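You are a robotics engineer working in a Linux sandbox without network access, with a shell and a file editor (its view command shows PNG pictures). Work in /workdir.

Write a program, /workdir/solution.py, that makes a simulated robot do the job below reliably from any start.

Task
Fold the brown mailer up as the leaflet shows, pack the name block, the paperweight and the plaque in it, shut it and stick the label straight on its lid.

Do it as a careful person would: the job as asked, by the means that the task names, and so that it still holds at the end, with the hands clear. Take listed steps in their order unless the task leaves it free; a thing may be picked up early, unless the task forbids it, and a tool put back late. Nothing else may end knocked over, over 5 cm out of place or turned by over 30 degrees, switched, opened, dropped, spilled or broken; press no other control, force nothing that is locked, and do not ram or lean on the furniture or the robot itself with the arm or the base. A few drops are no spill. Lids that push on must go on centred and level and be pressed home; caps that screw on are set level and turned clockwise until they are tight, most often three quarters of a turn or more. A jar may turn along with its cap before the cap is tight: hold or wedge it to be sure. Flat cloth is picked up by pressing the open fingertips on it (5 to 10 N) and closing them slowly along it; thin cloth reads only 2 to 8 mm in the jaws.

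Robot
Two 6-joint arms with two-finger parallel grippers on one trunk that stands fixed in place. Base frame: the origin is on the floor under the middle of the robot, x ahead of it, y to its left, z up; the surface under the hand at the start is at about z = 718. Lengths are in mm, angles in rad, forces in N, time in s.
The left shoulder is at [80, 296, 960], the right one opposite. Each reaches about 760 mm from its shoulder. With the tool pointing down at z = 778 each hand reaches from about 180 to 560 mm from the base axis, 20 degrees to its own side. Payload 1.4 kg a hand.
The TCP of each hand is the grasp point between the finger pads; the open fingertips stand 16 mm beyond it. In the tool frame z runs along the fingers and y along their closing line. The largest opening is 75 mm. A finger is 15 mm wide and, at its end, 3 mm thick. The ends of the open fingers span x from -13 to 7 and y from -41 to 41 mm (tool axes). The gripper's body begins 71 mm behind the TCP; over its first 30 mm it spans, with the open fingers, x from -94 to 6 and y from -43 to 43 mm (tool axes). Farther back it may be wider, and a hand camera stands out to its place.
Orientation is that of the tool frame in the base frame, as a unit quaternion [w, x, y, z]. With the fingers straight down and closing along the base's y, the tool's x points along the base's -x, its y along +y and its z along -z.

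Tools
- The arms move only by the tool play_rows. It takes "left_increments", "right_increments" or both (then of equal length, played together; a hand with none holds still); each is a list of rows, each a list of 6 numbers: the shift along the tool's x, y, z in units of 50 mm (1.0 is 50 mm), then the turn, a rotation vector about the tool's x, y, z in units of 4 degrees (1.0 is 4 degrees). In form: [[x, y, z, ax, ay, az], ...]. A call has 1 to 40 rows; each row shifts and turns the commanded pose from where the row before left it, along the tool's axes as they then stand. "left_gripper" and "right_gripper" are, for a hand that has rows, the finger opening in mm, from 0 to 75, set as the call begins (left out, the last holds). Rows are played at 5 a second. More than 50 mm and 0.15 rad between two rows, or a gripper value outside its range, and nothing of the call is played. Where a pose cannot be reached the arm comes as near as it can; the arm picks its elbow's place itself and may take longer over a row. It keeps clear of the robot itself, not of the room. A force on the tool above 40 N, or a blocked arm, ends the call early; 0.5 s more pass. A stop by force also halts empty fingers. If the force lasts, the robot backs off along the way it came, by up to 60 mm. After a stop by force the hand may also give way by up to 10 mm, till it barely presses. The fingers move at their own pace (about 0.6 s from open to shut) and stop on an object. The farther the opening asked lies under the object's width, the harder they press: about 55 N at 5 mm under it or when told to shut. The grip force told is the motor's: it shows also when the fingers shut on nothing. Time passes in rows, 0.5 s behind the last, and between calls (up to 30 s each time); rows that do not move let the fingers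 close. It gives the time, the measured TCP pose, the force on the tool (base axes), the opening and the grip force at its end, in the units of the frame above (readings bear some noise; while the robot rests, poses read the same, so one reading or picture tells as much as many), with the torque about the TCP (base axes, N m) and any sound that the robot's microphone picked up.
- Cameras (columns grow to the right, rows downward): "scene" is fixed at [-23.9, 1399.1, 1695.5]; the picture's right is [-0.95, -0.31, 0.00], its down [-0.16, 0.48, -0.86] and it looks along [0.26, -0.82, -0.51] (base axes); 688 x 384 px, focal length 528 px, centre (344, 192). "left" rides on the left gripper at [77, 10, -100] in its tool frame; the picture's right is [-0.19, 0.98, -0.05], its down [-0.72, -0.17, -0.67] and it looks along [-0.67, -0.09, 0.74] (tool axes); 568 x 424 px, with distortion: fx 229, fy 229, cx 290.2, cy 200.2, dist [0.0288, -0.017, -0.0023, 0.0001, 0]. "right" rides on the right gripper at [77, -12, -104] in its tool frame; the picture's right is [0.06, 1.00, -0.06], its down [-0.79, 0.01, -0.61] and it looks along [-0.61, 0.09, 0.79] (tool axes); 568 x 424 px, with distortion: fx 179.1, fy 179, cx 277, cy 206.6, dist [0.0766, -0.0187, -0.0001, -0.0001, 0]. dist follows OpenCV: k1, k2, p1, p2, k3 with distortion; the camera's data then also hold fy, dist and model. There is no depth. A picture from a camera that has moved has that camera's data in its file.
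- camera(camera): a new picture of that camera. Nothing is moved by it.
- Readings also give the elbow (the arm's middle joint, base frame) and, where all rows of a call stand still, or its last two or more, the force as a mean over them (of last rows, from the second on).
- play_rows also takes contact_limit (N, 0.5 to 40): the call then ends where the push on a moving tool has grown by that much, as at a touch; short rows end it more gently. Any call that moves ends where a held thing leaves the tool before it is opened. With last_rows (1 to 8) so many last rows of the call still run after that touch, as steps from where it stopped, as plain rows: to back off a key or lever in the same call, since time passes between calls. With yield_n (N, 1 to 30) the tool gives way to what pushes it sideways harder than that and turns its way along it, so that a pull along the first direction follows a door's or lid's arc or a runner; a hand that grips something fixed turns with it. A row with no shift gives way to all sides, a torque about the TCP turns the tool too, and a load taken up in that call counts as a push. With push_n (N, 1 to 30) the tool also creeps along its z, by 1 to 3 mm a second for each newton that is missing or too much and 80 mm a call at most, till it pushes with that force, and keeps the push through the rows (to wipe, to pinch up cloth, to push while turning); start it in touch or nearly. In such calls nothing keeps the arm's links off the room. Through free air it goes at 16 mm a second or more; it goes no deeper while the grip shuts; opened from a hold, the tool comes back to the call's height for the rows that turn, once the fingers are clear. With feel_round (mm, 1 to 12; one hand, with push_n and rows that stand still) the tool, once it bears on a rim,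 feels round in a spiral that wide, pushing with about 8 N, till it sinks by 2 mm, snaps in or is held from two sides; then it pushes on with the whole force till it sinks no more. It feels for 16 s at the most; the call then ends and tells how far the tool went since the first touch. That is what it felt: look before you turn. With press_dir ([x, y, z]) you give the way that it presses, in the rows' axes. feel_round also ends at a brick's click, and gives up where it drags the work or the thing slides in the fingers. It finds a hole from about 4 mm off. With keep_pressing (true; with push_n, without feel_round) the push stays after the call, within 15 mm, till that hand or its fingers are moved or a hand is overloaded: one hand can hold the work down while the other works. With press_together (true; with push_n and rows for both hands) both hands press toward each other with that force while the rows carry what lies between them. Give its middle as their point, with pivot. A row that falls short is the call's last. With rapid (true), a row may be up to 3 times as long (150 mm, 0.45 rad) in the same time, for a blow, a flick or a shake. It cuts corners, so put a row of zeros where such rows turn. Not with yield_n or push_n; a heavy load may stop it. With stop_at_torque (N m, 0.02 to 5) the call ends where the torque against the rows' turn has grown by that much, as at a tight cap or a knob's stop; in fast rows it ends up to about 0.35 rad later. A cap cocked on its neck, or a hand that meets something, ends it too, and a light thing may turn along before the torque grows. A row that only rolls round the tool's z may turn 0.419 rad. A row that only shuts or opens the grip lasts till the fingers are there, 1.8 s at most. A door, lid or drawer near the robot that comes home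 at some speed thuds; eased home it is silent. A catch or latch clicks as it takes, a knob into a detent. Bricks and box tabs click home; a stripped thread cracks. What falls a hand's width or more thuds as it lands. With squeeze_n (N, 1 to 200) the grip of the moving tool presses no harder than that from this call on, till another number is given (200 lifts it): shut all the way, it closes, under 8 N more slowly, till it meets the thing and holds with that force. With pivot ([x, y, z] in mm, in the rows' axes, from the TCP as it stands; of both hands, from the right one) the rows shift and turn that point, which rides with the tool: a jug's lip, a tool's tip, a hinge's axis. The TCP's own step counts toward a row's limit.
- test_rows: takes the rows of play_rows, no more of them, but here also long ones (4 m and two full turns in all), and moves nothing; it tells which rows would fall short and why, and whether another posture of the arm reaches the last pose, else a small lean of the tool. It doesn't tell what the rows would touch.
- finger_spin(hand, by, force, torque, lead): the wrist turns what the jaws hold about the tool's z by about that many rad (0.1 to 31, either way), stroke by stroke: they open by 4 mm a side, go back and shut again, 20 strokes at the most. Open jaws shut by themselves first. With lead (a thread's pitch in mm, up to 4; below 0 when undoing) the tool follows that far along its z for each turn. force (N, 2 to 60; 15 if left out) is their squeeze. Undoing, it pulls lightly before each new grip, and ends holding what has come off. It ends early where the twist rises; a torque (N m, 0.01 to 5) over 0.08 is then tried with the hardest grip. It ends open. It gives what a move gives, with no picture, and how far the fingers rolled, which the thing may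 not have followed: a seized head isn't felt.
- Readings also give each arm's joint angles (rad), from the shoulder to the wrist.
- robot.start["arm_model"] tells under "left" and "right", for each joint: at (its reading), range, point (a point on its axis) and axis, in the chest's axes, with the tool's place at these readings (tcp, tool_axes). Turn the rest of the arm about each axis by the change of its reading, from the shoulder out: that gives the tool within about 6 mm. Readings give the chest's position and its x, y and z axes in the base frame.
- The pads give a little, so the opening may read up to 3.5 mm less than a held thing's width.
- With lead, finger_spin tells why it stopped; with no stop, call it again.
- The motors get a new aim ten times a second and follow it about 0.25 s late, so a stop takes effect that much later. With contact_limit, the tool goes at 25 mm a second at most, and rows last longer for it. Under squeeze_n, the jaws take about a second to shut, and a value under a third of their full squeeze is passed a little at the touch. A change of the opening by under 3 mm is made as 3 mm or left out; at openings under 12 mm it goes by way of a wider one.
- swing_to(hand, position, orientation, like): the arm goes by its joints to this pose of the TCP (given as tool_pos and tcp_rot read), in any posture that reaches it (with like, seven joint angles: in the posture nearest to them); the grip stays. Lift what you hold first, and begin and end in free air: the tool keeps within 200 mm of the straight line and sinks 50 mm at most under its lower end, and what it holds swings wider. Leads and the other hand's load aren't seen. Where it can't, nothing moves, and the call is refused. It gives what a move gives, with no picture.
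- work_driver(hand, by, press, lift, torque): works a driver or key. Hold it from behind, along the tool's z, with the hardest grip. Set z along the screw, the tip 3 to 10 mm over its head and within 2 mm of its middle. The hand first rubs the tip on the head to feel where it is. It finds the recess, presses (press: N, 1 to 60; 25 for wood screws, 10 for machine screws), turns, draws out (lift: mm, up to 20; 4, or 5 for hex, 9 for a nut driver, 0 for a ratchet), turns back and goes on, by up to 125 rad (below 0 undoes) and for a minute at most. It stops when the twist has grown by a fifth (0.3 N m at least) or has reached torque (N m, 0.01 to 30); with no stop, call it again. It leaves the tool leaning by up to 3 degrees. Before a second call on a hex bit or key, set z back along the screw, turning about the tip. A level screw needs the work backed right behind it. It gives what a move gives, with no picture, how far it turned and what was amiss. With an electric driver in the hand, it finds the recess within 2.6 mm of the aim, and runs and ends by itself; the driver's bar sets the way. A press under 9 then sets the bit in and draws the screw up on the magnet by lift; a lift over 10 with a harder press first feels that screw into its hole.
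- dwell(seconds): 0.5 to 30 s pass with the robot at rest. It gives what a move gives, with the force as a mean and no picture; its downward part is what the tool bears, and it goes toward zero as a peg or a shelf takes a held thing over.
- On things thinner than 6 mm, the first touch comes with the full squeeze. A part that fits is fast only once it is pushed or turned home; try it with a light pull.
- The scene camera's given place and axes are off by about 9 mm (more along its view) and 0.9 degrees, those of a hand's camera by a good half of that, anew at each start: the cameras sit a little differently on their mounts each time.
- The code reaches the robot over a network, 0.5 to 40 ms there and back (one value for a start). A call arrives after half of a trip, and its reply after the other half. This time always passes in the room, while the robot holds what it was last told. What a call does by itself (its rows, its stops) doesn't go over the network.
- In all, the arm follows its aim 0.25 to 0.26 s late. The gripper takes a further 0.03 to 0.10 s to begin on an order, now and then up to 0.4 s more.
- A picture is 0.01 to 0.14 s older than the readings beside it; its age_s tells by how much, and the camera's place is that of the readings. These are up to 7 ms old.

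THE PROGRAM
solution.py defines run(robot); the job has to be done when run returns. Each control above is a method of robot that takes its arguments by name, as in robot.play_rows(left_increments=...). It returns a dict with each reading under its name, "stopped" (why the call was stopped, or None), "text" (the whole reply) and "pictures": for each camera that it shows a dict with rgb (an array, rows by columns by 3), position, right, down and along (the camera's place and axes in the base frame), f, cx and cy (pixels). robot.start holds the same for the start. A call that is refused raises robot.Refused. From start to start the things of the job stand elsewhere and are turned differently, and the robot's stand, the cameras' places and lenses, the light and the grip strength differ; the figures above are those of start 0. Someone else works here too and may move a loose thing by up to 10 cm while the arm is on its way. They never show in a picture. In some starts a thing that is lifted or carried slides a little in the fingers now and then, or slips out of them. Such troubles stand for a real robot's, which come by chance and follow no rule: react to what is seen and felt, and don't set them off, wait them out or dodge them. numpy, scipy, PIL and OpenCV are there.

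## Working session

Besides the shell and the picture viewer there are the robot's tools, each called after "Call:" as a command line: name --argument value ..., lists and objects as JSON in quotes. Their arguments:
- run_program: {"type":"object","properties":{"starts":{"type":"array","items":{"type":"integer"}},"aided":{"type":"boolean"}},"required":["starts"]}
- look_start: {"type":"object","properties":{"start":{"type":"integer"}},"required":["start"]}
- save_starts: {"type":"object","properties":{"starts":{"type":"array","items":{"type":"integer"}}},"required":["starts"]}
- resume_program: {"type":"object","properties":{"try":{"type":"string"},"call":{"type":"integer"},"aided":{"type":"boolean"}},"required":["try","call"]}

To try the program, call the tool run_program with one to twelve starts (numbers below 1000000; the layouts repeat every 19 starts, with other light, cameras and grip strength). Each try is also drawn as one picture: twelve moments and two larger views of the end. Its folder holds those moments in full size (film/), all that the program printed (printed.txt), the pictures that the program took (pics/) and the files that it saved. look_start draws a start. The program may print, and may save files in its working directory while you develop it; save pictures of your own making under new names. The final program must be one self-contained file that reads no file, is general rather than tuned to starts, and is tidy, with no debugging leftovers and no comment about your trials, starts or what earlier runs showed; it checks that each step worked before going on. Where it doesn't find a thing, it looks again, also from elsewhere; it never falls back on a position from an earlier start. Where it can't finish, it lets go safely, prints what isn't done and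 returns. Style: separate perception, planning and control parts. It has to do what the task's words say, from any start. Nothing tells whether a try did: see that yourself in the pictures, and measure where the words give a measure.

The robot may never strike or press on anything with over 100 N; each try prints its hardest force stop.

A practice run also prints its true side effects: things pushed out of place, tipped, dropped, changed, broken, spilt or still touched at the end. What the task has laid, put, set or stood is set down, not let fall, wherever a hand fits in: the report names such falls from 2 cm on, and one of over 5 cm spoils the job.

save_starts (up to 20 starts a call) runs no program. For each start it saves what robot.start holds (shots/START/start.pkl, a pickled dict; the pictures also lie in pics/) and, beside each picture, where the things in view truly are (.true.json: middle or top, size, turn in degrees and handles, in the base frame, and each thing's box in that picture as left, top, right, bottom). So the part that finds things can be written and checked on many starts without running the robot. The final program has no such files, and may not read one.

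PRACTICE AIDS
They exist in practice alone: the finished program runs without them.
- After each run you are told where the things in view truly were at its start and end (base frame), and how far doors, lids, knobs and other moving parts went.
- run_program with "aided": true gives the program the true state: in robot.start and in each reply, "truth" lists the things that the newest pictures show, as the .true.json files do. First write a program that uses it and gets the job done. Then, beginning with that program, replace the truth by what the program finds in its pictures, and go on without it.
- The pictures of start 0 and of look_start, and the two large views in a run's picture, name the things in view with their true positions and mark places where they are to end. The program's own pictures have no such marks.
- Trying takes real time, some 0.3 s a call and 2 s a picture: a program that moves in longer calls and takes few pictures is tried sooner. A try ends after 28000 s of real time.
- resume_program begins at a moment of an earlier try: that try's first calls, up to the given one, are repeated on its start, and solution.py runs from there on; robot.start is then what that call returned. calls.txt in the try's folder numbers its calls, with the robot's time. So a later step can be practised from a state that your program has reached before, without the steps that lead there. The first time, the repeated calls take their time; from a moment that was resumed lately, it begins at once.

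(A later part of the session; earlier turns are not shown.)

```bash
cd /workdir && cat src/planner.py
```

```text
from steps import *

# ======================================================================================================
# Planning: where the mailer has to lie for each step, and how it gets there
# ======================================================================================================

PLACES = grid(np.arange(220, 561, 20), np.arange(-260, 321, 20), np.arange(-180, 180, 10))
PLACE_STEP, PLACE_UNITS = PLACES[1, 1, 1] - PLACES[0, 0, 0], np.array([1, 1, 200 * DEG])
NEIGHBOURS = grid(*[(-1, 0, 1)] * 3)
STRIDES = norm(NEIGHBOURS * PLACE_STEP * PLACE_UNITS)
LID_ACTIONS = fold_back, bend_wing, crimp_wing, bend_tuck, shut_lid
AMPLE, MOVE_COST, NEVER = 20, 200, 1e6


class Ghost:
    """Stands in for a hand, and only notes where an action would take it."""

    def __init__(self, angles):
        self.angles, self.track, self.gap = angles, [], 0

    def reach(self, key, gap=None):
        self.go(key, gap=gap)

    def go(self, *keys, gap=None, **_):
        self.gap = self.gap if gap is None else gap
        self.track += [(key, self.gap) for key in keys]

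    def grip(self, *_):
        self.gap = 0

    def miss(self):
        return np.zeros(3)

    def __getattr__(self, _):
        return lambda *_: None


def rehearse(role, angles):
    """The keys of a role that differ enough to need a check each, with the fingers' gap; the last one first."""
    ghost = Ghost(angles if role.mirror > 0 else swap_sides(angles))
    role.act(ghost)
    traits = np.array([np.r_[apply(key.pose, [fingertip(), -WRIST_TO_TCP]).ravel(), 4 * key.force, gap]
                       for key, gap in ghost.track])
    chosen = [len(traits) - 1]
    while (distance := norm(traits[:, None] - traits[chosen]).min(1)).max() > 35:
        chosen.append(distance.argmax())
    return [ghost.track[i] for i in chosen]


def open_lid(angles):
    """The lid with its flaps as solids in the mailer's frame, while it stands up."""
    if angles.get('back', 0) < 60 or angles['lid'] > 60:
        return []
    return [panel for name, panel in zip(NAMES, panel_solids(np.eye(4), angles)) if hangs_on(name, 'lid')]


def nearest_cell(place):
    offsets = PLACES - place
    offsets[..., 2] = wrap(offsets[..., 2])
    return np.unravel_index(norm(offsets * PLACE_UNITS).argmin(), PLACES.shape[:3])


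def descend(start, cost, toll):
    """The path of places along which the cost falls most steeply."""
    cell, moves = nearest_cell(start), NEIGHBOURS.reshape(-1, 3).astype(int)
    path = [np.r_[PLACES[cell][:2], start[2] + wrap(PLACES[cell][2] - start[2])]]
    while True:
        around = (cell + moves) % cost.shape
        onward = (cost + toll)[tuple(around.T)] + STRIDES.ravel()
        if onward.min() > cost[cell] + .01:
            break
        cell = tuple(around[onward.argmin()])
        path.append(path[-1] + moves[onward.argmin()] * PLACE_STEP)
    path = np.array([start, *path[1:-1], path[-1]])
    path[1:-1] = (path[:-2] + path[1:-1] + path[2:]) / 3
    return resample(path, norm(np.diff(path, axis=0) * PLACE_UNITS), 12)


def alike(name, places):
    """For each place of an item, those that can't be told from it."""
    return places[..., None, :] + np.outer(np.arange(0, 360, 180 if ITEMS[name].corner_count == 4 else 20), Z)


class Planner:
    def __init__(self, scene):
        self.scene, self.belief = scene, scene.belief
        self.known_maps = {}

    def role_ease(self, role, angles, origins, solids=None):
        """The room to spare (mm; below 0: impossible) for a role at many origins, and its postures there."""
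        ease, postures, orders = np.full(len(origins), float(AMPLE)), [], []
        for key, gap in rehearse(role, angles):
            live, (q, asked) = ease > 0, np.zeros((2, len(origins), 6))
            T, force = placed(key, origins[live], role.mirror)
            q[live], margin = inverse(role.hand, T)
            asked[live] = loaded(role.hand, q[live], force) - self.belief.joint_errors(role.hand)
            margin = np.minimum(margin, np.minimum(asked - LIMITS[0], LIMITS[1] - asked)[live].min(-1) - .03)
            tips = apply(T, [fingertip()])[:, 0]
            borne = np.where(tips[:, 2] < self.belief.table + 5, self.scene.over_table(tips) - 8 - gap / 2, AMPLE)
            ease[live] = np.min([ease[live], 150 * margin, borne], 0)
            postures.append((q, gap))
            orders.append(asked)
        lid = [] if role.action in LID_ACTIONS else open_lid(angles)
        for (q, gap), asked in zip(postures, orders):
            live = ease > 0
            centres, radii = balls(role.hand, q[live], gap)
            above = (centres[..., 2] - radii)[:, 2 * len(FINGER_BALLS):].min(-1) - self.belief.table
            ease[live] = np.min([ease[live], clearance(centres, radii, solids or self.scene.fixtures()) - 5, 3 * above,
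                                 clearance(*balls(role.hand, asked[live], gap), TRUNK) - 6,
                                 clearance(apply(np.linalg.inv(origins[live]), centres), radii, lid) + 10], 0)
        return ease, postures

    def way_eases(self, ways, angles, origins, enough=np.inf):
        """The room to spare for each way (one role, or a worker and a holder) at each origin."""
        known = {role: self.role_ease(role, angles, origins) for role in {role for way in ways for role in way}}
        eases = np.array([np.min([known[role][0] for role in way], 0) for way in ways])
        served = np.zeros(len(origins), bool)
        for ease, (worker, *holders) in zip(eases, ways):
            ease[served] = 0
            for holder, (q, gap) in product(holders, known[worker][1]):
                live, (held, held_gap) = ease > 0, known[holder][1][0]
                if live.any():
                    distance = apart(balls(worker.hand, q[live], gap), balls(holder.hand, held[live], held_gap))
                    ease[live] = np.minimum(ease[live], 3 * distance)
            served |= ease > enough
        return eases

    def best_way(self, ways, tried):
        """The easiest way as things stand now, or None; ways that have been tried count for less."""
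        eases = self.way_eases(ways, self.belief.angles, self.belief.box[None])[:, 0]
        merit = np.minimum(eases, 6 + eases / 10) - [risk_of(way) + 2 * tried[way] for way in ways]
        return ways[np.where(eases > 0, merit, -NEVER).argmax()] if eases.max() > 0 else None

    def mailer_rim(self, places, angles):
        points = folded(panel_frames(np.eye(4), angles), EDGE_PANEL, EDGE_POINT)[EDGE_BEYOND < 0]
        return apply(level(places, self.belief.box[2, 3]), points[::4])

    def maps(self, step, angles):
        """For all places: the mailer's distance from fixtures and from falling, and the step's least risk."""
        if step.name not in self.known_maps:
            boxes = level(PLACES, self.belief.box[2, 3])
            room = np.minimum(clearance(self.mailer_rim(PLACES, angles), 0, self.scene.fixtures()),
                              self.scene.over_table(apply(boxes, corners(np.array([150, 90, 0])))).min(-1))
            ways, risk = sorted(step.ways, key=risk_of), np.full(room.shape, NEVER)
            eases = self.way_eases(ways, angles, boxes[room > 10], 6).T
            risks = [risk_of(way) for way in ways] + 8 * (6 - eases).clip(0)
            risk[room > 10] = np.where(eases > 1, risks, NEVER).min(1)
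            self.known_maps[step.name] = room, risk
        return self.known_maps[step.name]

    def itinerary(self, steps):
        """Paths for the mailer: one to a place that suits the first step, then those that later steps need."""
        angles, stages, items = self.belief.angles, [], dict(zip(self.scene.items, self.scene.item_solids()))
        self.known_maps.pop(steps[0].name, None)
        for step in steps:
            room, risk = self.maps(step, angles)
            if step is steps[0] and step.subject in items:
                risk = risk + (130 - clearance(self.mailer_rim(PLACES, angles), 0, [items[step.subject]])).clip(0) / 3
            stages.append((room, risk, MOVE_COST * (5 if angles['lid'] > 60 else 1)))
            angles = {**angles, **step.result}
        if stages[0][1].min() >= NEVER:
            raise Setback(f'there is no room to {steps[0].name}')
        rim_points = self.mailer_rim(PLACES, self.belief.angles)
        crowding = sum(clearance(rim_points, 0, [item]) < 15 for item in items.values())
        ahead, tables = np.zeros(PLACES.shape[:3]), []
        for room, risk, move_cost in reversed(stages):
            doubt = 1 - ndimage.uniform_filter((risk < 12) * 1., 3, mode=('constant', 'constant', 'wrap'))
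            there = ahead + 20 * risk + 300 * doubt + 2 * np.clip(35 - room, 0, None)
            toll = 25 * crowding + 10 * np.clip(20 - room, 0, None) + 1
            toll[[0, -1]] = toll[:, [0, -1]] = NEVER
            via = there
            for _ in range(40):
                via = np.minimum(via, ndimage.grey_erosion(via + toll, structure=-STRIDES, mode='wrap'))
            ahead = np.minimum(there, via + move_cost) - there.min()
            tables.insert(0, (via, toll, there > via + move_cost))
        place, paths = self.belief.state[PLACE], []
        for cost, toll, worth_moving in tables:
            if not paths or worth_moving[nearest_cell(place)]:
                paths.append(descend(place, cost, toll))
                place = paths[-1][-1]
        return paths

    def best_handle(self, path, tried, busy):
        """The number and role of the hold that gets the mailer farthest along a path, and that part of it."""
        boxes, angles = level(path, self.belief.box[2, 3]), self.belief.angles
        options = []
        for number, handle in enumerate(handles(angles)):
            ease = self.role_ease(handle.role, angles, boxes)[0]
            count = np.r_[ease > 3, False].argmin()
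            if count > 1 and handle.role.hand not in busy:
                tips = placed(rehearse(handle.role, angles)[0][0], boxes[:count], handle.role.mirror).pose[:, :3, 3]
                twist = handle.drag * abs(np.diff(path[:count, 2])) * DEG
                grip = np.minimum(1, (norm(np.diff(tips, axis=0)) + 1) / (twist + 1)).sum()
                options.append((grip * .6 ** tried[number] + ease[:count].min() / AMPLE, number, handle, count))
        if not options:
            raise Setback('neither hand can move the mailer')
        _, number, handle, count = max(options, key=lambda option: option[0])
        return number, handle.role, path[:count]

    def items_in_the_way(self, way, path):
        """The loose things that the hands or the mailer would touch."""
        angles, boxes = self.belief.angles, level(path, self.belief.box[2, 3])
        swept = [balls(role.hand, q, gap) for role in way for q, gap in self.role_ease(role, angles, boxes)[1]]
        names = []
        for name, item in zip(self.scene.items, self.scene.item_solids()):
            distances = clearance(self.mailer_rim(path, angles), 0, [item])
            if distances.min() < min(distances[0] - 5, 8) or min(clearance(*arm, [item]).min() for arm in swept) < 5:
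                names.append(name)
        return names

    def pick_eases(self, name, putter, places):
        """The room to spare for taking or leaving an item at some places, held as a role that sets it down."""
        solids = (self.scene.fixtures() + self.scene.item_solids(but=name)
                  + [panel for panel in panel_solids(self.belief.box, self.belief.angles)
                     if panel[0][2, 3] > self.belief.table + 8])
        origins = level(places.reshape(-1, 3), self.belief.table)
        picker = Role(putter.hand, 1, pick_up, putter.arguments[0])
        return self.role_ease(picker, {}, origins, solids)[0].reshape(places.shape[:-1])

    def best_pick(self, name, putters):
        """Of some roles that set an item down, the one for which it is easiest to get, and its place; or None."""
        places = alike(name, self.scene.items[name])
        eases = np.array([self.pick_eases(name, putter, places) for putter in putters])
        putter, place = np.unravel_index(eases.argmax(), eases.shape)
        return (putters[putter], places[place]) if eases.max() > 1 else None

    def distance_from_mailer(self, spots, places):
        shadow = folded(panel_frames(np.eye(4), self.belief.angles), FACE_PANEL, FACE_POINT)[::3]
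        return spatial.KDTree(apply(level(places, 0), shadow)[..., :2].reshape(-1, 2)).query(spots[:, :2])[0]

    def best_parking(self, name, packers, paths):
        """A role that puts an item aside, and the places from and to which it takes it; or None.

        The new place is clear of the first path; if it can be, also of the others, and handy for a packer."""
        spots = self.scene.spots(25)
        spots = np.c_[spots, np.full(len(spots), self.belief.table + 10)]
        others = self.scene.fixtures() + self.scene.item_solids(but=name)
        spots = spots[np.min([self.scene.over_table(spots), clearance(spots[:, None], 0, others),
                              self.distance_from_mailer(spots, paths[0])], 0) > 55]
        places = spots[:, None] * [1, 1, 0] + np.outer(np.arange(0, 360, 20), Z)
        starts = alike(name, self.scene.items[name])
        handy = np.max([self.pick_eases(name, packer, places) for packer in packers], 0).clip(0, 12)
        handy = np.max([np.roll(handy, round(yaw / 20), 1) for yaw in (starts - starts[0])[:, 2]], 0)
        merit = (self.distance_from_mailer(spots, np.vstack(paths))[:, None].clip(0, 170) + 6 * handy
                 + clearance(spots[:, None], 0, others)[:, None].clip(0, 120) / 2
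                 - norm((places - starts[0])[..., :2]) / 10)
        options = []
        for putter in parking_roles(name):
            taking = self.pick_eases(name, putter, starts)
            if taking.max() > 1 and (leaving := self.pick_eases(name, putter, places)).max(initial=0) > 6:
                worth = np.where(leaving > 6, merit + 2 * leaving, -NEVER) + 5 * taking.max() - 10 * putter.risk
                options.append((worth.max(), putter, starts[taking.argmax()], places.reshape(-1, 3)[worth.argmax()]))
            if len(options) == 8:
                break
        return max(options, key=lambda option: option[0])[1:] if options else None

    def peelings(self):
        """For each hand, swing and camera side that allow it, the role that takes the label off its feeder."""
        origin, solids = self.scene.label_frame[None], self.scene.fixtures(False)
        eases = {role: self.role_ease(role, {}, origin, solids)[0][0] for hand in HANDS
                 for role in roles(hand, 1, peel_label, (0, 20, -20, 35, 45), (1, -1), (27, 17, 37, 47, 55))}
        enough = np.clip(max(eases.values()) - 2, 0, 8)
        return {label_hold(role): role for role in reversed(eases) if eases[role] > enough}
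```

View /workdir/v/a.png

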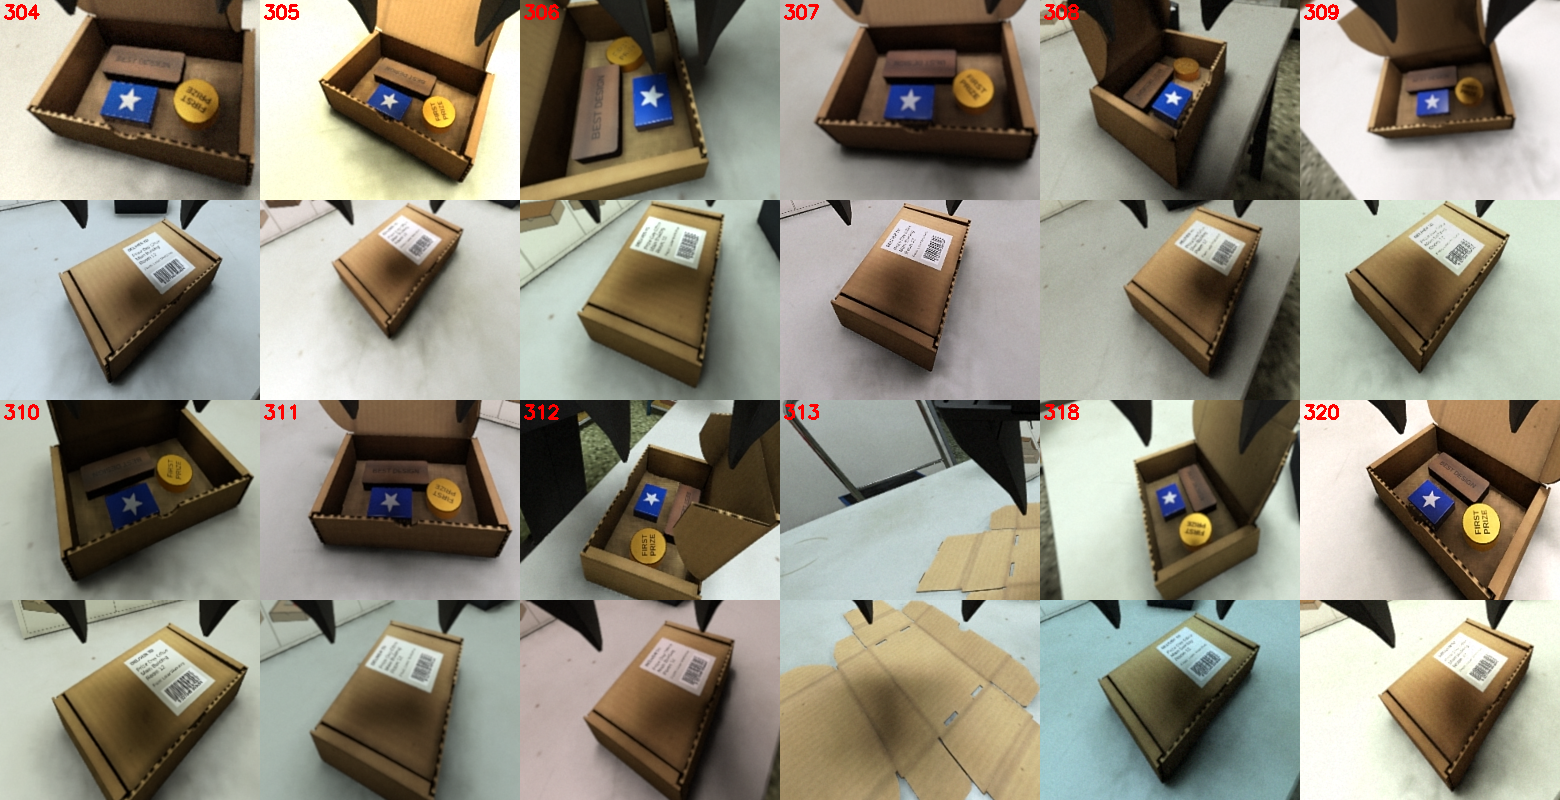

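View /workdir/runs/138_start313/film.png

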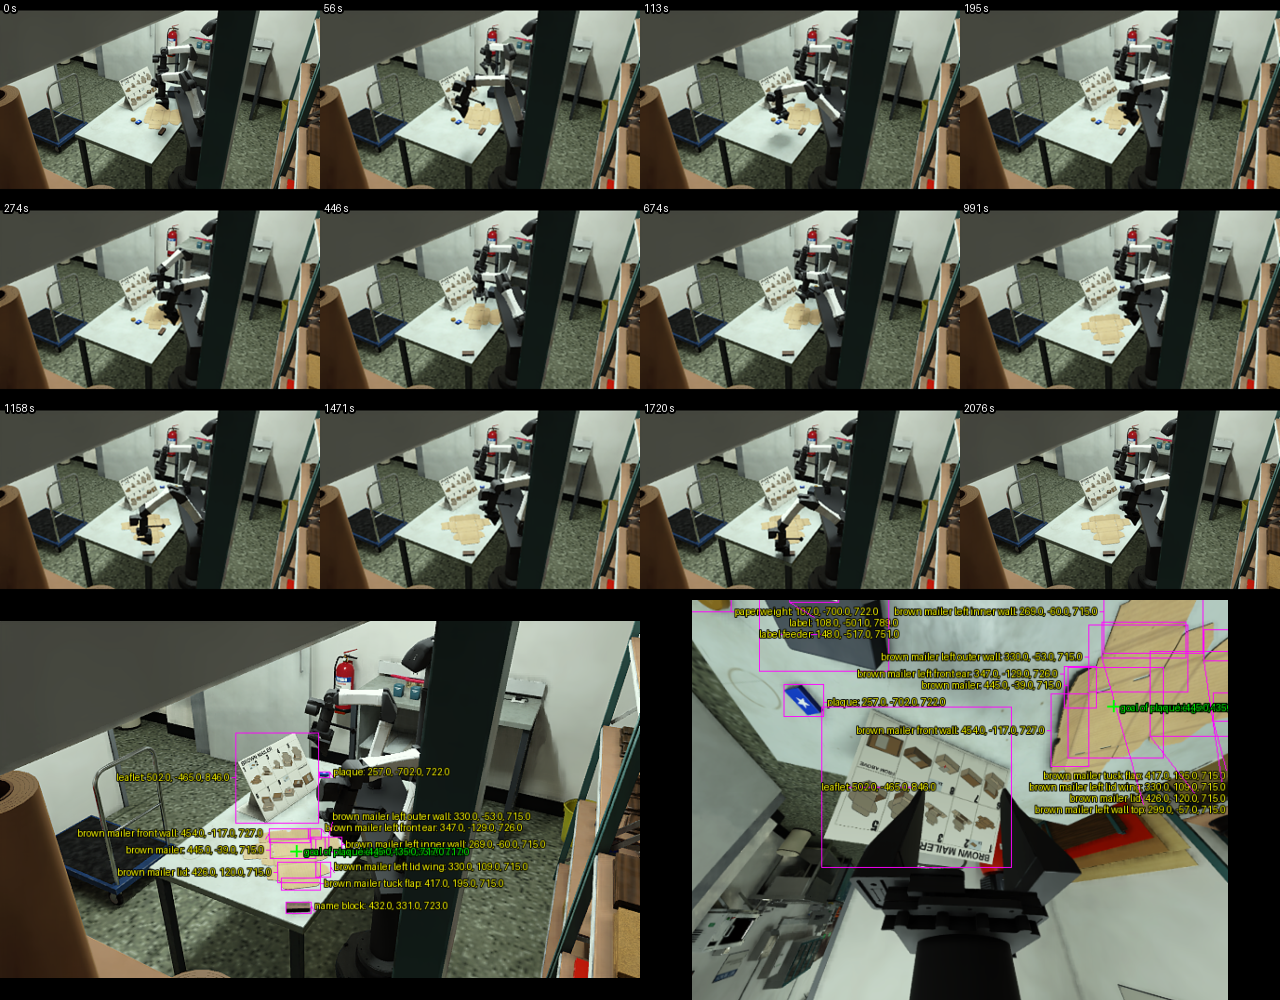

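```bash
cd /workdir && cat src/steps.py && sed -n 1,140p src/folds.py
```

```text
from loads import *

# ======================================================================================================
# Planning: the steps of the job, and the ways in which each can be done
# ======================================================================================================

Step = namedtuple('Step', 'name subject least result ways needs most', defaults=[(), {}])
Handle = namedtuple('Handle', 'role drag')
# For each item: its spot in the mailer, the closing direction, the lean, and the cameras' sides with tilts.
PACKING = {'name block': ((-20, 24), -90, 20, ((-1, 0), (-1, 15), (1, 15), (1, 30), (-1, 30))),
           'paperweight': ((43, -3), -90, 10, ((1, 0), (1, 15), (-1, 15), (-1, 25))),
           'plaque': ((-22, -17), 0, 0, ((-1, 30), (-1, 38)))}


class Role:
    """What one hand does in a step; risk tells how far that is from the preferred way to do it."""

    def __init__(self, hand, mirror, action, *arguments, risk=0):
        self.hand, self.mirror, self.action, self.arguments, self.risk = hand, mirror, action, arguments, risk

    def act(self, actor):
        self.action(actor, *self.arguments)


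def roles(hand, mirror, action, *choices):
    """An action with every combination of its arguments, which are listed from the preferred one on."""
    return [Role(hand, mirror, action, *(value for _, value in picks), risk=sum(rank for rank, _ in picks))
            for picks in product(*map(enumerate, choices))]


def risk_of(way):
    return sum(role.risk for role in way)


def wall_ways(action, point, leans, force):
    """One hand works on the front or the back wall while the other pins the floor down."""
    ways = []
    for hand, mirror in product(HANDS, (1, -1)):
        holders = [role for camera in (1, -1) for role in roles(
            OTHER[hand], mirror, pin, [point], [across(-90, lean, camera, tilt) for lean, tilt in leans], [force])]
        ways += product(roles(hand, mirror, action, (0, 15, 30)), holders)
    return ways


def side_steps(hand):
    """The steps for the side of the mailer that this hand has before it."""
    mirror, other = -SIDE[hand], OTHER[hand]
    pinning = [(25, 0)], [leaning(toward, lean, toward) for toward, lean in (
        (-15, 35), (-35, 35), (0, 35), (-15, 22), (-50, 25))], [16], [50]
    on_floor = roles(other, -mirror, pin, *pinning)
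    on_front = roles(other, -mirror, grip_wall, [(50, -53.5, 27)], [leaning(0, lean, 0) for lean in (45, 35, 55)], [9])
    upright = roles(other, -mirror, pin_upright, (20, 10), *pinning) if hand == 'right' else on_floor

    def step(name, least, result, action, choices, holders, subject=None):
        least, result = ({f'{hand} {part}': angle for part, angle in folds.items()} for folds in (least, result))
        return Step(name.format(hand), subject, least, result, list(product(roles(hand, mirror, action, *choices),
                                                                            holders)))

    rolling = step('roll the {} side in', {'outer': 85, 'inner': 85},
                   dict.fromkeys(('outer', 'top', 'inner', 'front ear', 'back ear'), 90),
                   fold_side, ((0, 15), (28, 20)), upright, 'tabs')
    rolling.result.update(front=90, back=90)
    bending = step('bend the {} wing', {'wing': 44}, {'wing': 55}, bend_wing, [(50, 65)], on_front)
    crimping = step('crimp the {} wing', {'wing': 84}, {'wing': 92}, crimp_wing, [(65, 55)], on_front)
    return ([step(f'fold the {{}} {end} ear', {f'{end} ear': 66}, {f'{end} ear': 85}, fold_ear,
                  ([end], [leaning(toward, 49, camera + roll) for roll in (0, 20)]), on_floor)
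             for end, toward, camera in (('front', -10, -125), ('back', -30, -133))],
            [step('raise the {} side', {'outer': 22}, {'outer': 38}, raise_side, ((0, 15), (50, 44, 38)), on_floor)],
            [rolling], [bending, crimping._replace(needs=[bending])])


def packing_step(name):
    spot, toward, lean, styles = PACKING[name]
    return Step(f'pack the {name}', name, {}, {},
                [(Role(hand, 1, set_down, item_grasp(name, toward, *style), np.r_[spot, HALF_CARD], lean),)
                 for hand, style in product(HANDS, styles)])


def packers_of(name):
    return [role for role, in packing_step(name).ways]


def parking_roles(name):
    """The roles that can put an item aside, from the surest on."""
    towards = (90, 0) if ITEMS[name].size[0] < 60 else [90]
    ends = (0, 1, -1) if ITEMS[name].corner_count == 4 else [0]
    return sorted((Role(hand, 1, set_down, item_grasp(name, toward, 1, tilt, end, lean), np.zeros(3), 0,
                        risk=abs(tilt) / 15 + 5 * abs(end) + abs(lean))
                   for hand, toward, tilt, end, lean in product(
                       HANDS, towards, (0, 20, 32, 40, 47, 55, -12, -28), ends, (0, 10, -10))),
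                  key=lambda role: role.risk)


def label_hold(role):
    """The hand, swing and camera side with which a role holds the label."""
    return role.hand, *role.arguments[:2]


def label_steps(peelings):
    def pressers(hand, action):
        return [Role(hand, 1, action, leaning(toward, lean, toward))
                for lean, toward in product((30, 45), 90 + SIDE[hand] * np.array([90, 55, 120]))]

    layers = [Role(hand, 1, lay_label, swing, camera, slope, risk=(abs(swing) + slope) / 10)
              for (hand, swing, camera), slope in product(peelings, (42, 52))]
    holders = {hand: pressers(OTHER[hand], press_label) for hand in HANDS}
    return [Step('stick the label on', 'label', {}, {},
                 [(holder, layer) for layer in layers for holder in holders[layer.hand]]),
            Step('press the label down', 'glue', {}, {},
                 [(role,) for hand in HANDS for role in pressers(hand, smooth_label)])]


def job_steps(peelings):
    """All steps in their order, given the roles by which the label can be had from its feeder."""
    walls = [Step('pry the front wall up', None, {'front': 11}, {'front': 20},
                  wall_ways(pry_front, (40, 30), [(-20, 0), (-20, 20)], 22)),
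             Step('fold the back wall', None, {'back': 68},
                  {'back': 85, 'lid': -18, 'right back ear': -12, 'left back ear': -12},
                  wall_ways(fold_back, (10, -38), list(product([16], (0, 15, 30))), 20)),
             Step('fold the front wall', None, {'front': 72},
                  {'front': 85, 'right front ear': -16, 'left front ear': -16},
                  wall_ways(fold_front, (40, 14), list(product((0, -6, 6), (20, 35, 50))), 18))]
    ears, outsides, insides, wings = (right + left for right, left in zip(side_steps('right'), side_steps('left')))
    tuck_ways = [way for hand in HANDS for way in product(
        roles(hand, -SIDE[hand], bend_tuck, (45, 60)),
        roles(OTHER[hand], SIDE[hand], grip_wall, [(50, -53.5, 27)], [leaning(0, lean, 0) for lean in (45, 55)], [9]))]
    flaps = [*wings, Step('bend the tuck flap', None, {'tuck': 45}, {'tuck': 58, 'lid': -10}, tuck_ways,
                          most={'lid': 36})]
    return [*walls, *ears, *outsides, *insides, *map(packing_step, PACKING), *flaps,
            Step('shut the lid', None, {'lid': 85}, {'lid': 92, 'tuck': 88},
                 [(role,) for hand in HANDS for role in roles(hand, -SIDE[hand], shut_lid, (15, 30))], flaps),
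            *label_steps(peelings)]


def handles(angles):
    """The holds by which one hand can move the mailer; drag tells how hard they make it to turn on the spot."""
    def pressing(point, towards, drag, gap=75):
        return [Handle(role, drag) for hand, mirror in product(HANDS, (1, -1)) for role in roles(
            hand, mirror, pin, [point], [leaning(toward, lean, toward) for lean in (12, 32) for toward in towards],
            [19], [gap])]

    if angles['lid'] > 60:
        return pressing((0, 0, 55), (0, -45, -90, 45), 350)
    if angles['front'] > 60:
        return [Handle(role, 0) for hand, mirror in product(HANDS, (1, -1)) for role in roles(
            hand, mirror, grip_wall, [apply(panel_frame('front', angles), (30, -81, 0))],
            [across(-90, 92 - angles['front'], 1, tilt) for tilt in (0, 20, 40)], [0])]
    y, gap = (-10, 60) if angles['back'] > 40 else (0, 64)
    holds = pressing((176, y), (0, 25, -25, 180), 110, gap) + pressing((115, y * 1.4), (0, 25, -25, 180), 120, gap)
    if angles['back'] + angles['lid'] < 5:
        holds += pressing((0, 81), (90, 65, -65, -90), 250) + pressing((0, 236), (90, 70, -70, -90), 180)
        holds += pressing((0, 0), (0, 45, -45), 350)
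    return holds
from hands import *

# ======================================================================================================
# Control: what a hand does to the mailer, in the mailer's frame and for its right side
# ======================================================================================================

PRY_GAP, CREASE_TIME, TUCKED_IN = 40, 8, 70


def at(point, R, force=(0, 0, 0), offset=0):
    return Key(tool_at(np.asarray(point, float), R, offset), np.asarray(force, float))


def raised(key, height):
    return Key(shift(0, 0, height) @ key.pose)


def backed(key, distance):
    return Key(key.pose @ shift(0, 0, -distance))


def bearing(key, newtons):
    return Key(key.pose, -newtons * Z)


def across(toward, lean, camera, tilt):
    """A tool that closes along an azimuth and leans that way, then tilts toward its camera (1: at the left)."""
    return leaning(toward, lean, toward + 90 * camera) @ turn(1, -tilt * DEG)


class Crease:
    """Puts a fingertip on the outer face of a panel that hinges on the floor."""

    def __init__(self, name, along, camera, tilt):
        self.outward, self.camera, self.tilt = PANELS[name].outward, camera, tilt
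        self.origin = PANELS[name].hinge + along * abs(np.cross(Z, self.outward))

    def key(self, fold, radius, lean, gap=0, push=0, lift=0, down=0, above=0):
        out, normal = (np.cos(a * DEG) * self.outward + np.sin(a * DEG) * Z for a in (fold, fold + 90))
        R = across(np.arctan2(self.outward[1], self.outward[0]) / DEG, lean, self.camera, self.tilt)
        return at(self.origin + radius * out - HALF_CARD * normal + (above + self.tilt / 15) * Z, R,
                  lift * normal - push * out - down * Z, self.camera * (gap / 2 if gap else -2.5))


def touch(hand, key, force):
    """Comes down on a key, ever more slowly, and presses there."""
    light = min(force, 7)
    hand.go(*(raised(key, height) for height in (12, 8, 6, 4, 2, 0)), bearing(key, light / 2), bearing(key, light),
            hold=1)
    hand.feel_height()
    hand.go(bearing(key, (light + force) / 2), bearing(key, force))


def pin(hand, point, R, force, gap=0):
    key = at((*point, HALF_CARD)[:3], R)
    hand.reach(raised(key, 30), gap)
    hand.look()
    touch(hand, key, force)


def grip_wall(hand, point, R, force):
    key = at(point, R)
    hand.reach(raised(key, 45), 32)
    hand.look()
    hand.go(key)
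    hand.grip(40, 1, 14)
    hand.go(bearing(key, force))


def right_wall(hand, end, point, lean):
    """Turns the front or the back wall upright by its ear."""
    def key(fold, force=0):
        T = about(PANELS[end].hinge, np.cross(PANELS[end].outward, Z), fold - 90)
        return Key(T @ at(point, leaning(-90, lean, -90)).pose, -force * Z)

    hand.reach(backed(key(hand.angles[end]), 60), 24)
    hand.look()
    hand.go(key(hand.angles[end]))
    hand.grip(20, 1, 9)
    hand.go(key(84, 4), key(93, 4), key(94, 8), hold=4)
    hand.go(key(93))
    hand.go(gap=24, hold=4)
    hand.go(backed(key(88), 60))


def pin_upright(hand, lean, *pinning):
    """Rights both walls first, since the ears of leaning walls stand too high for a side to close over them."""
    right_wall(hand, 'front', (85, -22, 26), lean)
    right_wall(hand, 'back', (85, 17, 12), 40)
    pin(hand, *pinning)


def edge_height(hand, name):
    """How far the free edge of a panel stands off the table."""
    panel = PANELS[name]
    return apply(panel_frame(name, hand.angles), (panel.outline @ panel.outward[:2]).max() * panel.outward)[2]


def pry(hand, crease, radius, angle, leans, pushes, lift):
    """Lifts a flat panel by the friction of one fingertip on its cut edge, till a crease yields."""
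    def key(fold=0, out=0, **load):
        return crease.key(fold, radius + out, np.interp(fold, (0, angle), leans), PRY_GAP, **load)

    def rising(folds):
        return [key(fold, -2, push=np.interp(fold, (0, angle), pushes), lift=np.interp(fold, (0, 15), (0, lift)))
                for fold in folds]

    first = np.array([-1, 0, 1, 2, 4, 9]) / radius / DEG
    hand.reach(key(out=9, above=30), PRY_GAP)
    hand.look()
    for harder in (0, 2, 4):
        touch(hand, key(out=7), 7)
        hand.go(key(out=7, down=2), key(out=-1, push=4, down=3 + harder), key(out=-4, push=12, down=7 + harder),
                hold=1, braced=True)
        hand.go(key(out=-2, push=3, down=7), hold=1, braced=True)
        hand.go(key(out=-2, push=pushes[0], down=8 + harder), *rising(first), braced=True)
        if norm(hand.miss()) < 13:
            break
        hand.go(key(out=-2, above=10), braced=True)
    hand.go(*rising(np.linspace(first[-1], angle, 10)[1:]), braced=True)
    hand.go(key(angle), key(angle * .7), key(angle * .4), key(angle * .4, 14), braced=True)


def pry_front(hand, tilt):
    crease = Crease('front', 40, 1, tilt)
    if hand.angles['front'] < 5:
        pry(hand, crease, 54, 30, (7, 7), (12, 14), 4)
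    pry(hand, crease, 54, 64, (18, 33), (9, 4), 3.5)


def push_over(hand, crease, start, end):
    """Pushes a wall over, far enough to spring back to upright, and holds it there while its crease sets."""
    def key(fold, lift=0):
        return crease.key(fold, 45, np.interp(fold, (70, 140), (52, 40)), lift=lift)

    hand.go(*(key(fold, np.interp(fold, (40, 140), (3.5, 6.5)))
              for fold in (*np.linspace(start, 130, 11), 136, 141, 145, *range(148, end + 1, 2))))
    hand.wait(2 * CREASE_TIME)
    hand.go(*map(key, range(145, 59, -20)), crease.key(40, 70, 52))
```

```bash
cd /workdir && cat src/hands.py && sed -n 380,420p runs/138_start313/calls.txt | cut -c1-200; ls runs/138_start313/pics | tr '\n' ' '; cat tools/pics.py
```

```text
from motion import *

# ======================================================================================================
# Control: looking round, and working in a thing's frame
# ======================================================================================================

SURVEY_JOINTS = ((-.25, -.1, 1.85, 1.42), (-.25, -.25, 1.85, 1.15), (.7, -.25, 1.85, 1.15), (.45, .15, 1.55, 1.42),
                 (-.9, -.1, 1.85, 1.3), (.1, .3, 1.3, 1.2), (.9, .1, 1.6, 1.4), (-1.4, -.1, 1.85, 1.3))
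TABLE_FRICTION, SOFTNESS = .58, .25
CAMERA_PLACE = np.array([77, 0, -102.])


def azimuth_to_shoulder(hand, point):
    return np.arctan2(*(SHOULDER[hand] - point)[1::-1]) / DEG


def aimed_at(target, distance, R, aim=22):
    """The pose in which a tool's camera has the target clear of the fingers."""
    return frame(R, target - R @ (CAMERA_PLACE + distance * turn(1, -aim * DEG)[:, 2]))


class Eyes:
    """Takes the hands' cameras to where they see what is needed."""

    def __init__(self, arms, scene):
        self.arms, self.scene, self.belief = arms, scene, scene.belief

    def within_reach(self, hand, poses, berth=20):
        q, margin = inverse(hand, poses)
        arm = balls(hand, q, 75)
        return (margin > .12) & (clearance(*arm, self.scene.obstacles()) > berth) & (
            apart(arm, self.arms.balls(OTHER[hand])) > 15 + berth)

    def view_from(self, hand, pose):
        """A picture from a pose, or from as far as the hand gets on its way there."""
        try:
            if not self.within_reach(hand, pose):
                self.arms.park(OTHER[hand])
            self.arms.travel(hand, pose, 75)
        except Setback:
            self.arms.synchronise()
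        return self.arms.view(hand)

    def look_at(self, hand, target, distance, azimuth, lean=0, span=0):
        """A picture of the target, from as near to that side as the arm allows.

        With a span, the mailer is to hide as little as can be of a square that wide round the target."""
        choices = sorted(product(range(-120, 121, 20), (0, 15, 30, 45), (0, -35, 35, -70, 70), (1, 1.25, 1.6)),
                         key=lambda c: abs(c[0]) + 1.5 * abs(c[1] - lean) + abs(c[2]) / 2 + 150 * c[3])
        poses = np.array([aimed_at(target, distance * farther, leaning(azimuth + swing, by, azimuth + swing + roll))
                          for swing, by, roll, farther in choices])
        poses = list(poses[self.within_reach(hand, poses)])
        if span:
            panels = panel_frames(self.belief.box, self.belief.angles)
            square = target + grid(*[(-span / 2, 0, span / 2)] * 2, [10]).reshape(-1, 3)
            poses.sort(key=lambda T: (card_depth(panels, apply(T, CAMERA_PLACE), square, -1) < 1).sum())
        return self.view_from(hand, poses[0]) if poses else None

    def look_round(self, postures):
        views = []
        for azimuth, *pitches in postures:
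            for hand in HANDS:
                views.append(self.view_from(hand, forward(hand, np.array([-SIDE[hand] * azimuth, *pitches, 0, 0]))[0]))
                self.belief.see_fingertips(views[-1])
        return views

    def survey(self):
        """Finds everything on the table."""
        views = []
        for postures, enough in ((SURVEY_JOINTS[:4], 1), (SURVEY_JOINTS[4:], .7), (SURVEY_JOINTS[2:6], 0)):
            views += self.look_round(postures)
            first = self.belief.discover_mailer(views[4:])
            if first is None:
                continue
            for view in reversed(views):
                if view is not first:
                    self.belief.refind_mailer(view, 50)
            if self.scene.find_fixtures(views, enough):
                self.calibrate()
                self.scene.find_fixtures(views, 0)
                if all([self.scene.find_item(name, views) for name in ITEMS]):
                    return
        raise Setback('the mailer, the label or a thing to be packed is nowhere to be seen')

    def calibrate(self):
        """Learns the arms' errors from pictures of the flat blank in postures that differ widely."""
        random, middle = np.random.default_rng(0), apply(self.belief.box, (0, 50, 0))
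        for hand in HANDS:
            self.arms.park(OTHER[hand])
            home = azimuth_to_shoulder(hand, middle)
            poses = np.array([aimed_at(middle + random.normal(0, 40, 3) * [1, 1, 0], random.uniform(190, 280),
                                       leaning(*random.uniform((-80, 0, -90), (80, 50, 90)) + [home, 0, home]))
                              for _ in range(400)])
            poses = poses[self.within_reach(hand, poses, 45)]
            q = inverse(hand, poses)[0]
            chosen = [norm(q - q.mean(0)).argmin()]
            while len(chosen) < 6:
                chosen.append(norm(q[:, None] - q[chosen]).min(1).argmax())
            for i in sorted(chosen, key=lambda i: q[i, 5]):
                view = self.view_from(hand, poses[i])
                self.belief.see_fingertips(view)
                self.belief.see_mailer(view)

    def glance(self, hand):
        if not self.belief.confirm_mailer(self.arms.view(hand)):
            raise Setback('the mailer has moved')

    def views_of(self, target, distance):
        """Pictures from both sides and from the front, as far as the arms can get them."""
        views = []
        for hand in sorted(HANDS, key=self.arms.is_parked):
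            with suppress(Setback):
                self.arms.park(OTHER[hand])
            views += [self.look_at(hand, target, distance, azimuth * SIDE[hand], 15) for azimuth in (150, 95)]
        return [view for view in views if view]

    def inspect(self, intent):
        """Measures the mailer's place and folds anew."""
        self.arms.synchronise()
        self.scene.intent = intent
        meant = self.scene.meant_shape()
        for doubt in (1, 2, 3):
            views = self.views_of(apply(level(meant[:3], self.belief.table), (0, 20, 40)), 210 + 50 * doubt)
            if views and self.belief.track_mailer(views, meant, doubt):
                self.scene.intent = {}
                self.arms.synchronise()
                return
        raise Setback('the mailer cannot be made out')

    def locate_item(self, name):
        """Finds an item anew: where it last was, or else anywhere."""
        for swing, postures in ((0, SURVEY_JOINTS[:4]), (40, SURVEY_JOINTS), (-40, ())):
            spot = level(self.scene.items[name], self.belief.table)[:3, 3]
            hand = min(HANDS, key=lambda hand: norm(SHOULDER[hand] - spot))
            self.arms.park(OTHER[hand])
            view = self.look_at(hand, spot, 240, azimuth_to_shoulder(hand, spot) + swing, span=100)
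            if view and self.spot_item(name, view, 130, .45) is not None:
                return
            self.scene.find_item(name, self.look_round(postures))
        raise Setback(f'the {name} is nowhere to be seen')

    def spot_label(self, hand, T, azimuth):
        """The label's frame, if it lies near T; else None."""
        for distance, swing in ((190, 0), (240, 50), (240, -50)):
            view = self.look_at(hand, T[:3, 3], distance, azimuth + swing)
            if view:
                found, share = measure_label(self.belief, view, T)
                if share > .7:
                    return found
        return None

    def locate_label(self, hand):
        """Finds the label on its feeder anew: where that last was, or else anywhere."""
        for postures in (SURVEY_JOINTS, ()):
            found = self.spot_label(hand, self.scene.label_frame, self.scene.feeder[2] - 90)
            if found is not None:
                self.scene.feeder = place_of(found)
                return
            self.scene.find_feeder(self.look_round(postures), 1)
        raise Setback('there is no label on the feeder')

    def spot_item(self, name, view, reach, enough):
        """An item's frame as seen from the hand's present posture, or None."""
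        item, steps, places = ITEMS[name], np.arange(-reach, reach + 1, 8), [self.scene.items[name]]
        if self.scene.find_item(name, [view], places[0][:2] + grid(steps, steps)):
            places += [self.scene.items[name] + swing * Z for swing in range(0, 720 // item.corner_count, 30)]
        T, share = measure_item(self.belief, view, item, places)
        self.scene.items[name] = place_of(T) if share > enough else places[0]
        return T if share > enough else None


class Hand:
    """One hand at work in a thing's frame, which a mirror of -1 turns left for right."""

    def __init__(self, eyes, name, mirror=1, partner=None, origin=None):
        self.eyes, self.arms, self.name, self.mirror, self.partner = eyes, eyes.arms, name, mirror, partner
        self.origin = eyes.belief.box if origin is None else origin
        self.engaged = False
        self.earlier_clicks = self.arms.clicks

    @property
    def reading(self):
        return self.arms.reading[self.name]

    @property
    def angles(self):
        return self.eyes.belief.angles if self.mirror > 0 else swap_sides(self.eyes.belief.angles)

    def reach(self, key, gap=None):
        self.arms.travel(self.name, placed(key, self.origin, self.mirror).pose, gap)
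        self.engaged = True

    def look(self):
        self.eyes.glance(self.name)
        self.origin = self.eyes.belief.box

    def go(self, *keys, gap=None, braced=False, **options):
        """With braced, the partner takes up most of the sideways force."""
        stops = [{self.name: placed(key, self.origin, self.mirror)} for key in keys]
        if braced:
            holding = self.arms.goal[self.partner]
            for stop in stops:
                stop[self.partner] = Key(holding.pose, holding.force * Z - stop[self.name].force * [.7, .7, 0])
        if gap is not None:
            options[self.name + '_gripper'] = gap
        self.arms.play(stops or [{self.name: self.arms.goal[self.name]}], **options)

    def grip(self, squeeze, least, most):
        self.go(gap=0, hold=5, squeeze_n=squeeze)
        self.expect(least <= self.reading.gap <= most, 'the fingers missed their hold')

    def holds(self, least=10):
        return self.reading.gripping and self.reading.gap > least

    def release(self, gap):
        self.arms.loads.pop(self.name, None)
        self.go(gap=gap, hold=3)

    def drag(self, path):
        """Takes the mailer along a path of places: carried if it is gripped, else slid under the fingers."""
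        held = self.arms.goal[self.name]
        poses = level(path, 2 * self.reading.gripping) @ inv(level(path[0], 0)) @ held.pose
        tips = apply(poses, [fingertip(side * self.reading.gap / 2) for side in (-1, 1)])
        friction = TABLE_FRICTION * -held.force[2] * unit(np.gradient(tips, axis=0)).mean(1)
        rise = 0
        for some in np.array_split(range(len(path)), len(path) // 5 + 1):
            self.arms.play([{self.name: Key(shift(0, 0, rise) @ poses[i], held.force + friction[i])} for i in some])
            self.expect(norm(self.miss()) < 25, 'the mailer is stuck')
            rise += 0 if self.reading.gripping else self.excess()

    def wait(self, seconds):
        self.arms.call('dwell', seconds=seconds)

    def heard_click(self):
        return self.arms.clicks > self.earlier_clicks

    def miss(self):
        """From where the fingertips should be to where they are."""
        return apply(self.arms.pose(self.name), fingertip()) - apply(self.arms.goal[self.name].pose, fingertip())

    def excess(self):
        """How much higher the hand should be, to press no harder than it is meant to."""
        return np.clip((self.reading.force + self.arms.goal[self.name].force)[2] * SOFTNESS, -4, 4)

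    def feel_height(self):
        self.origin = shift(0, 0, self.excess()) @ self.origin

    def settle(self, axis):
        """Takes the work to be where it has drawn the fingers to, along one of its axes."""
        direction = self.origin[:3, :3] @ axis
        self.origin = shift(*direction * np.clip(self.miss() @ direction, -6, 6)) @ self.origin

    @staticmethod
    def expect(condition, trouble):
        if not condition:
            raise Setback(trouble)

    def leave(self):
        """Stops pressing, lets go and draws back, each as far as it can be done."""
        if not self.engaged:
            return
        self.engaged, T = False, self.arms.goal[self.name].pose
        with suppress(Setback):
            self.arms.play([{self.name: Key(T)}])
        with suppress(Setback):
            if self.reading.gripping:
                self.release(min(self.reading.gap + 20, 75))
        with suppress(Setback):
            self.arms.play([{self.name: Key(shift(0, 0, up) @ T @ shift(0, 0, -back))}
                            for up, back in ((5, 0), (30, 5), (35, 30))], squeeze_n=200)


class ItemHand(Hand):
    """A hand on its way to a loose item."""

    def __init__(self, eyes, name, item, place):
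        super().__init__(eyes, name, origin=level(place, eyes.belief.table))
        self.item, self.planned = item, place

    def look(self):
        view = self.arms.view(self.name)
        seen = self.eyes.spot_item(self.item, view, 32, .68)
        if seen is None:
            seen = self.eyes.spot_item(self.item, view, 130, .68)
        if seen is None:
            return
        change = place_of(seen) - self.planned
        change[2] = wrap(change[2], 180) * (ITEMS[self.item].corner_count == 4)
        self.expect(norm(change) < 25, f'the {self.item} has moved')
        self.origin = level(self.planned + change, seen[2, 3])


class LabelHand(Hand):
    """A hand on its way to the label feeder."""

    def __init__(self, eyes, name):
        super().__init__(eyes, name, origin=eyes.scene.label_frame)

    def look(self):
        T, share = measure_label(self.eyes.belief, self.arms.view(self.name), self.origin)
        self.expect(share > .3, 'the label has moved')
        if share > .6:
            self.origin = level(place_of(T), T[2, 3])
380 962.6 s play_rows
381 962.6 s camera
382 965.9 s play_rows
383 965.9 s camera
384 968.1 s swing_to
385 968.8 s swing_to
386 990.7 s play_rows
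387 994.8 s play_rows
388 994.8 s camera
389 998.5 s play_rows
390 999.8 s play_rows
391 999.8 s camera
392 1002.0 s play_rows
393 1002.0 s camera
394 1005.4 s play_rows
395 1006.4 s play_rows
396 1007.3 s play_rows
397 1009.4 s play_rows
398 1010.6 s play_rows
399 1011.3 s play_rows
400 1012.0 s play_rows
401 1014.4 s play_rows
402 1015.3 s play_rows
403 1016.0 s play_rows
404 1017.6 s play_rows
405 1018.5 s play_rows
406 1019.2 s play_rows
407 1020.8 s play_rows
408 1021.5 s swing_to
409 1022.2 s swing_to
410 1026.1 s play_rows
411 1026.1 s camera
412 1029.4 s play_rows
413 1029.4 s camera
414 1035.4 s play_rows
415 1041.0 s play_rows
416 1041.0 s camera
417 1044.3 s play_rows
418 1044.3 s camera
419 1046.4 s swing_to
420 1047.2 s swing_to
000_left.json 000_left.png 000_right.json 000_right.png 000_scene.json 000_scene.png 006_left.json 006_left.png 009_right.json 009_right.png 011_left.json 011_left.png 014_right.json 014_right.png 016_left.json 016_left.png 019_right.json 019_right.png 023_left.json 023_left.png 027_right.json 027_right.png 030_left.json 030_left.png 033_right.json 033_right.png 036_left.json 036_left.png 039_right.json 039_right.png 041_left.json 041_left.png 045_right.json 045_right.png 048_left.json 048_left.png 052_right.json 052_right.png 058_left.json 058_left.png 061_left.json 061_left.png 063_left.json 063_left.png 066_left.json 066_left.png 068_left.json 068_left.png 071_left.json 071_left.png 075_right.json 075_right.png 078_right.json 078_right.png 080_right.json 080_right.png 083_right.json 083_right.png 085_right.json 085_right.png 088_right.json 088_right.png 093_left.json 093_left.png 099_right.json 099_right.png 109_right.json 109_right.png 127_left.json 127_left.png 130_left.json 130_left.png 133_right.json 133_right.png 136_right.json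 136_right.png 143_left.json 143_left.png 148_right.json 148_right.png 158_right.json 158_right.png 176_left.json 176_left.png 178_left.json 178_left.png 181_right.json 181_right.png 183_right.json 183_right.png 190_left.json 190_left.png 193_left.json 193_left.png 195_left.json 195_left.png 214_left.json 214_left.png 217_left.json 217_left.png 220_right.json 220_right.png 222_right.json 222_right.png 227_right.json 227_right.png 229_right.json 229_right.png 231_right.json 231_right.png 252_right.json 252_right.png 255_right.json 255_right.png 258_left.json 258_left.png 260_left.json 260_left.png 266_right.json 266_right.png 268_right.json 268_right.png 270_right.json 270_right.png 290_right.json 290_right.png 292_right.json 292_right.png 296_left.json 296_left.png 298_left.json 298_left.png 305_right.json 305_right.png 320_right.json 320_right.png 322_right.json 322_right.png 325_left.json 325_left.png 328_left.json 328_left.png 333_left.json 333_left.png 338_right.json 338_right.png 347_right.json 347_right.png 364_left.json 364_left.png 366_left.json 366_left.png 369_right.json 369_right.png 372_right.json 372_right.png 377_right.json 377_right.png 388_right.json 388_right.png 390_right.json 390_right.png 394_left.json 394_left.png 396_left.json 396_left.png 400_left.json 400_left.png 403_left.json 403_left.png 405_left.json 405_left.png 424_left.json 424_left.png 426_left.json 426_left.png 429_right.json 429_right.png 431_right.json 431_right.png 437_left.json 437_left.png 440_left.json 440_left.png 442_left.json 442_left.png 460_left.json 460_left.png 462_left.json 462_left.png 465_right.json 465_right.png 468_right.json 468_right.png 473_left.json 473_left.png 476_left.json 476_left.png 478_left.json 478_left.png 497_left.json 497_left.png 499_left.json 499_left.png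 502_right.json 502_right.png 504_right.json 504_right.png 509_left.json 509_left.png 513_left.json 513_left.png 515_left.json 515_left.png 533_left.json 533_left.png 535_left.json 535_left.png 538_right.json 538_right.png 540_right.json 540_right.png 546_left.json 546_left.png 549_left.json 549_left.png 551_left.json 551_left.png 569_left.json 569_left.png 571_left.json 571_left.png 574_right.json 574_right.png 576_right.json 576_right.png 582_left.json 582_left.png 585_left.json 585_left.png 587_left.json 587_left.png 605_left.json 605_left.png 607_left.json 607_left.png 610_right.json 610_right.png 612_right.json 612_right.png 618_left.json 618_left.png 621_left.json 621_left.png 623_left.json 623_left.png 641_left.json 641_left.png 643_left.json 643_left.png 646_right.json 646_right.png 648_right.json 648_right.png 654_left.json 654_left.png 657_left.json 657_left.png 659_left.json 659_left.png 677_left.json 677_left.png 679_left.json 679_left.png 682_right.json 682_right.png 684_right.json 684_right.png 690_left.json 690_left.png 693_left.json 693_left.png 695_left.json 695_left.png 713_left.json 713_left.png 715_left.json 715_left.png 718_right.json 718_right.png 720_right.json 720_right.png 725_left.json 725_left.png 729_left.json 729_left.png 731_left.json 731_left.png 749_left.json 749_left.png 751_left.json 751_left.png 754_right.json 754_right.png 756_right.json 756_right.png 761_left.json 761_left.png 764_left.json 764_left.png 766_left.json 766_left.png 785_left.json 785_left.png 787_left.json 787_left.png 790_right.json 790_right.png 792_right.json 792_right.png 797_left.json 797_left.png 800_left.json 800_left.png 802_left.json 802_left.png 821_left.json 821_left.png 823_left.json 823_left.png 826_right.json 826_right.png 828_right.json 828_right.png 833_left.json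 833_left.png 836_left.json 836_left.png 838_left.json 838_left.png 856_left.json 856_left.png 858_left.json 858_left.png 861_right.json 861_right.png 864_right.json 864_right.png 869_left.json 869_left.png 872_left.json 872_left.png 874_left.json 874_left.png 892_left.json 892_left.png 894_left.json 894_left.png 897_right.json 897_right.png 899_right.json 899_right.png 905_left.json 905_left.png 908_left.json 908_left.png 910_left.json 910_left.png 928_left.json 928_left.png 930_left.json 930_left.png 933_right.json 933_right.png 935_right.json 935_right.png import sys; sys.path.insert(0,'/workdir/tools')
from viz import *
run=sys.argv[1]; k=float(sys.argv[2]); ns=sys.argv[3:]
sheet([draw((v:=load(f'/workdir/runs/{run}/obs/{int(n):04d}.pkl')).b,v,k,n) for n in ns],min(len(ns),int(2.4/k)))
```

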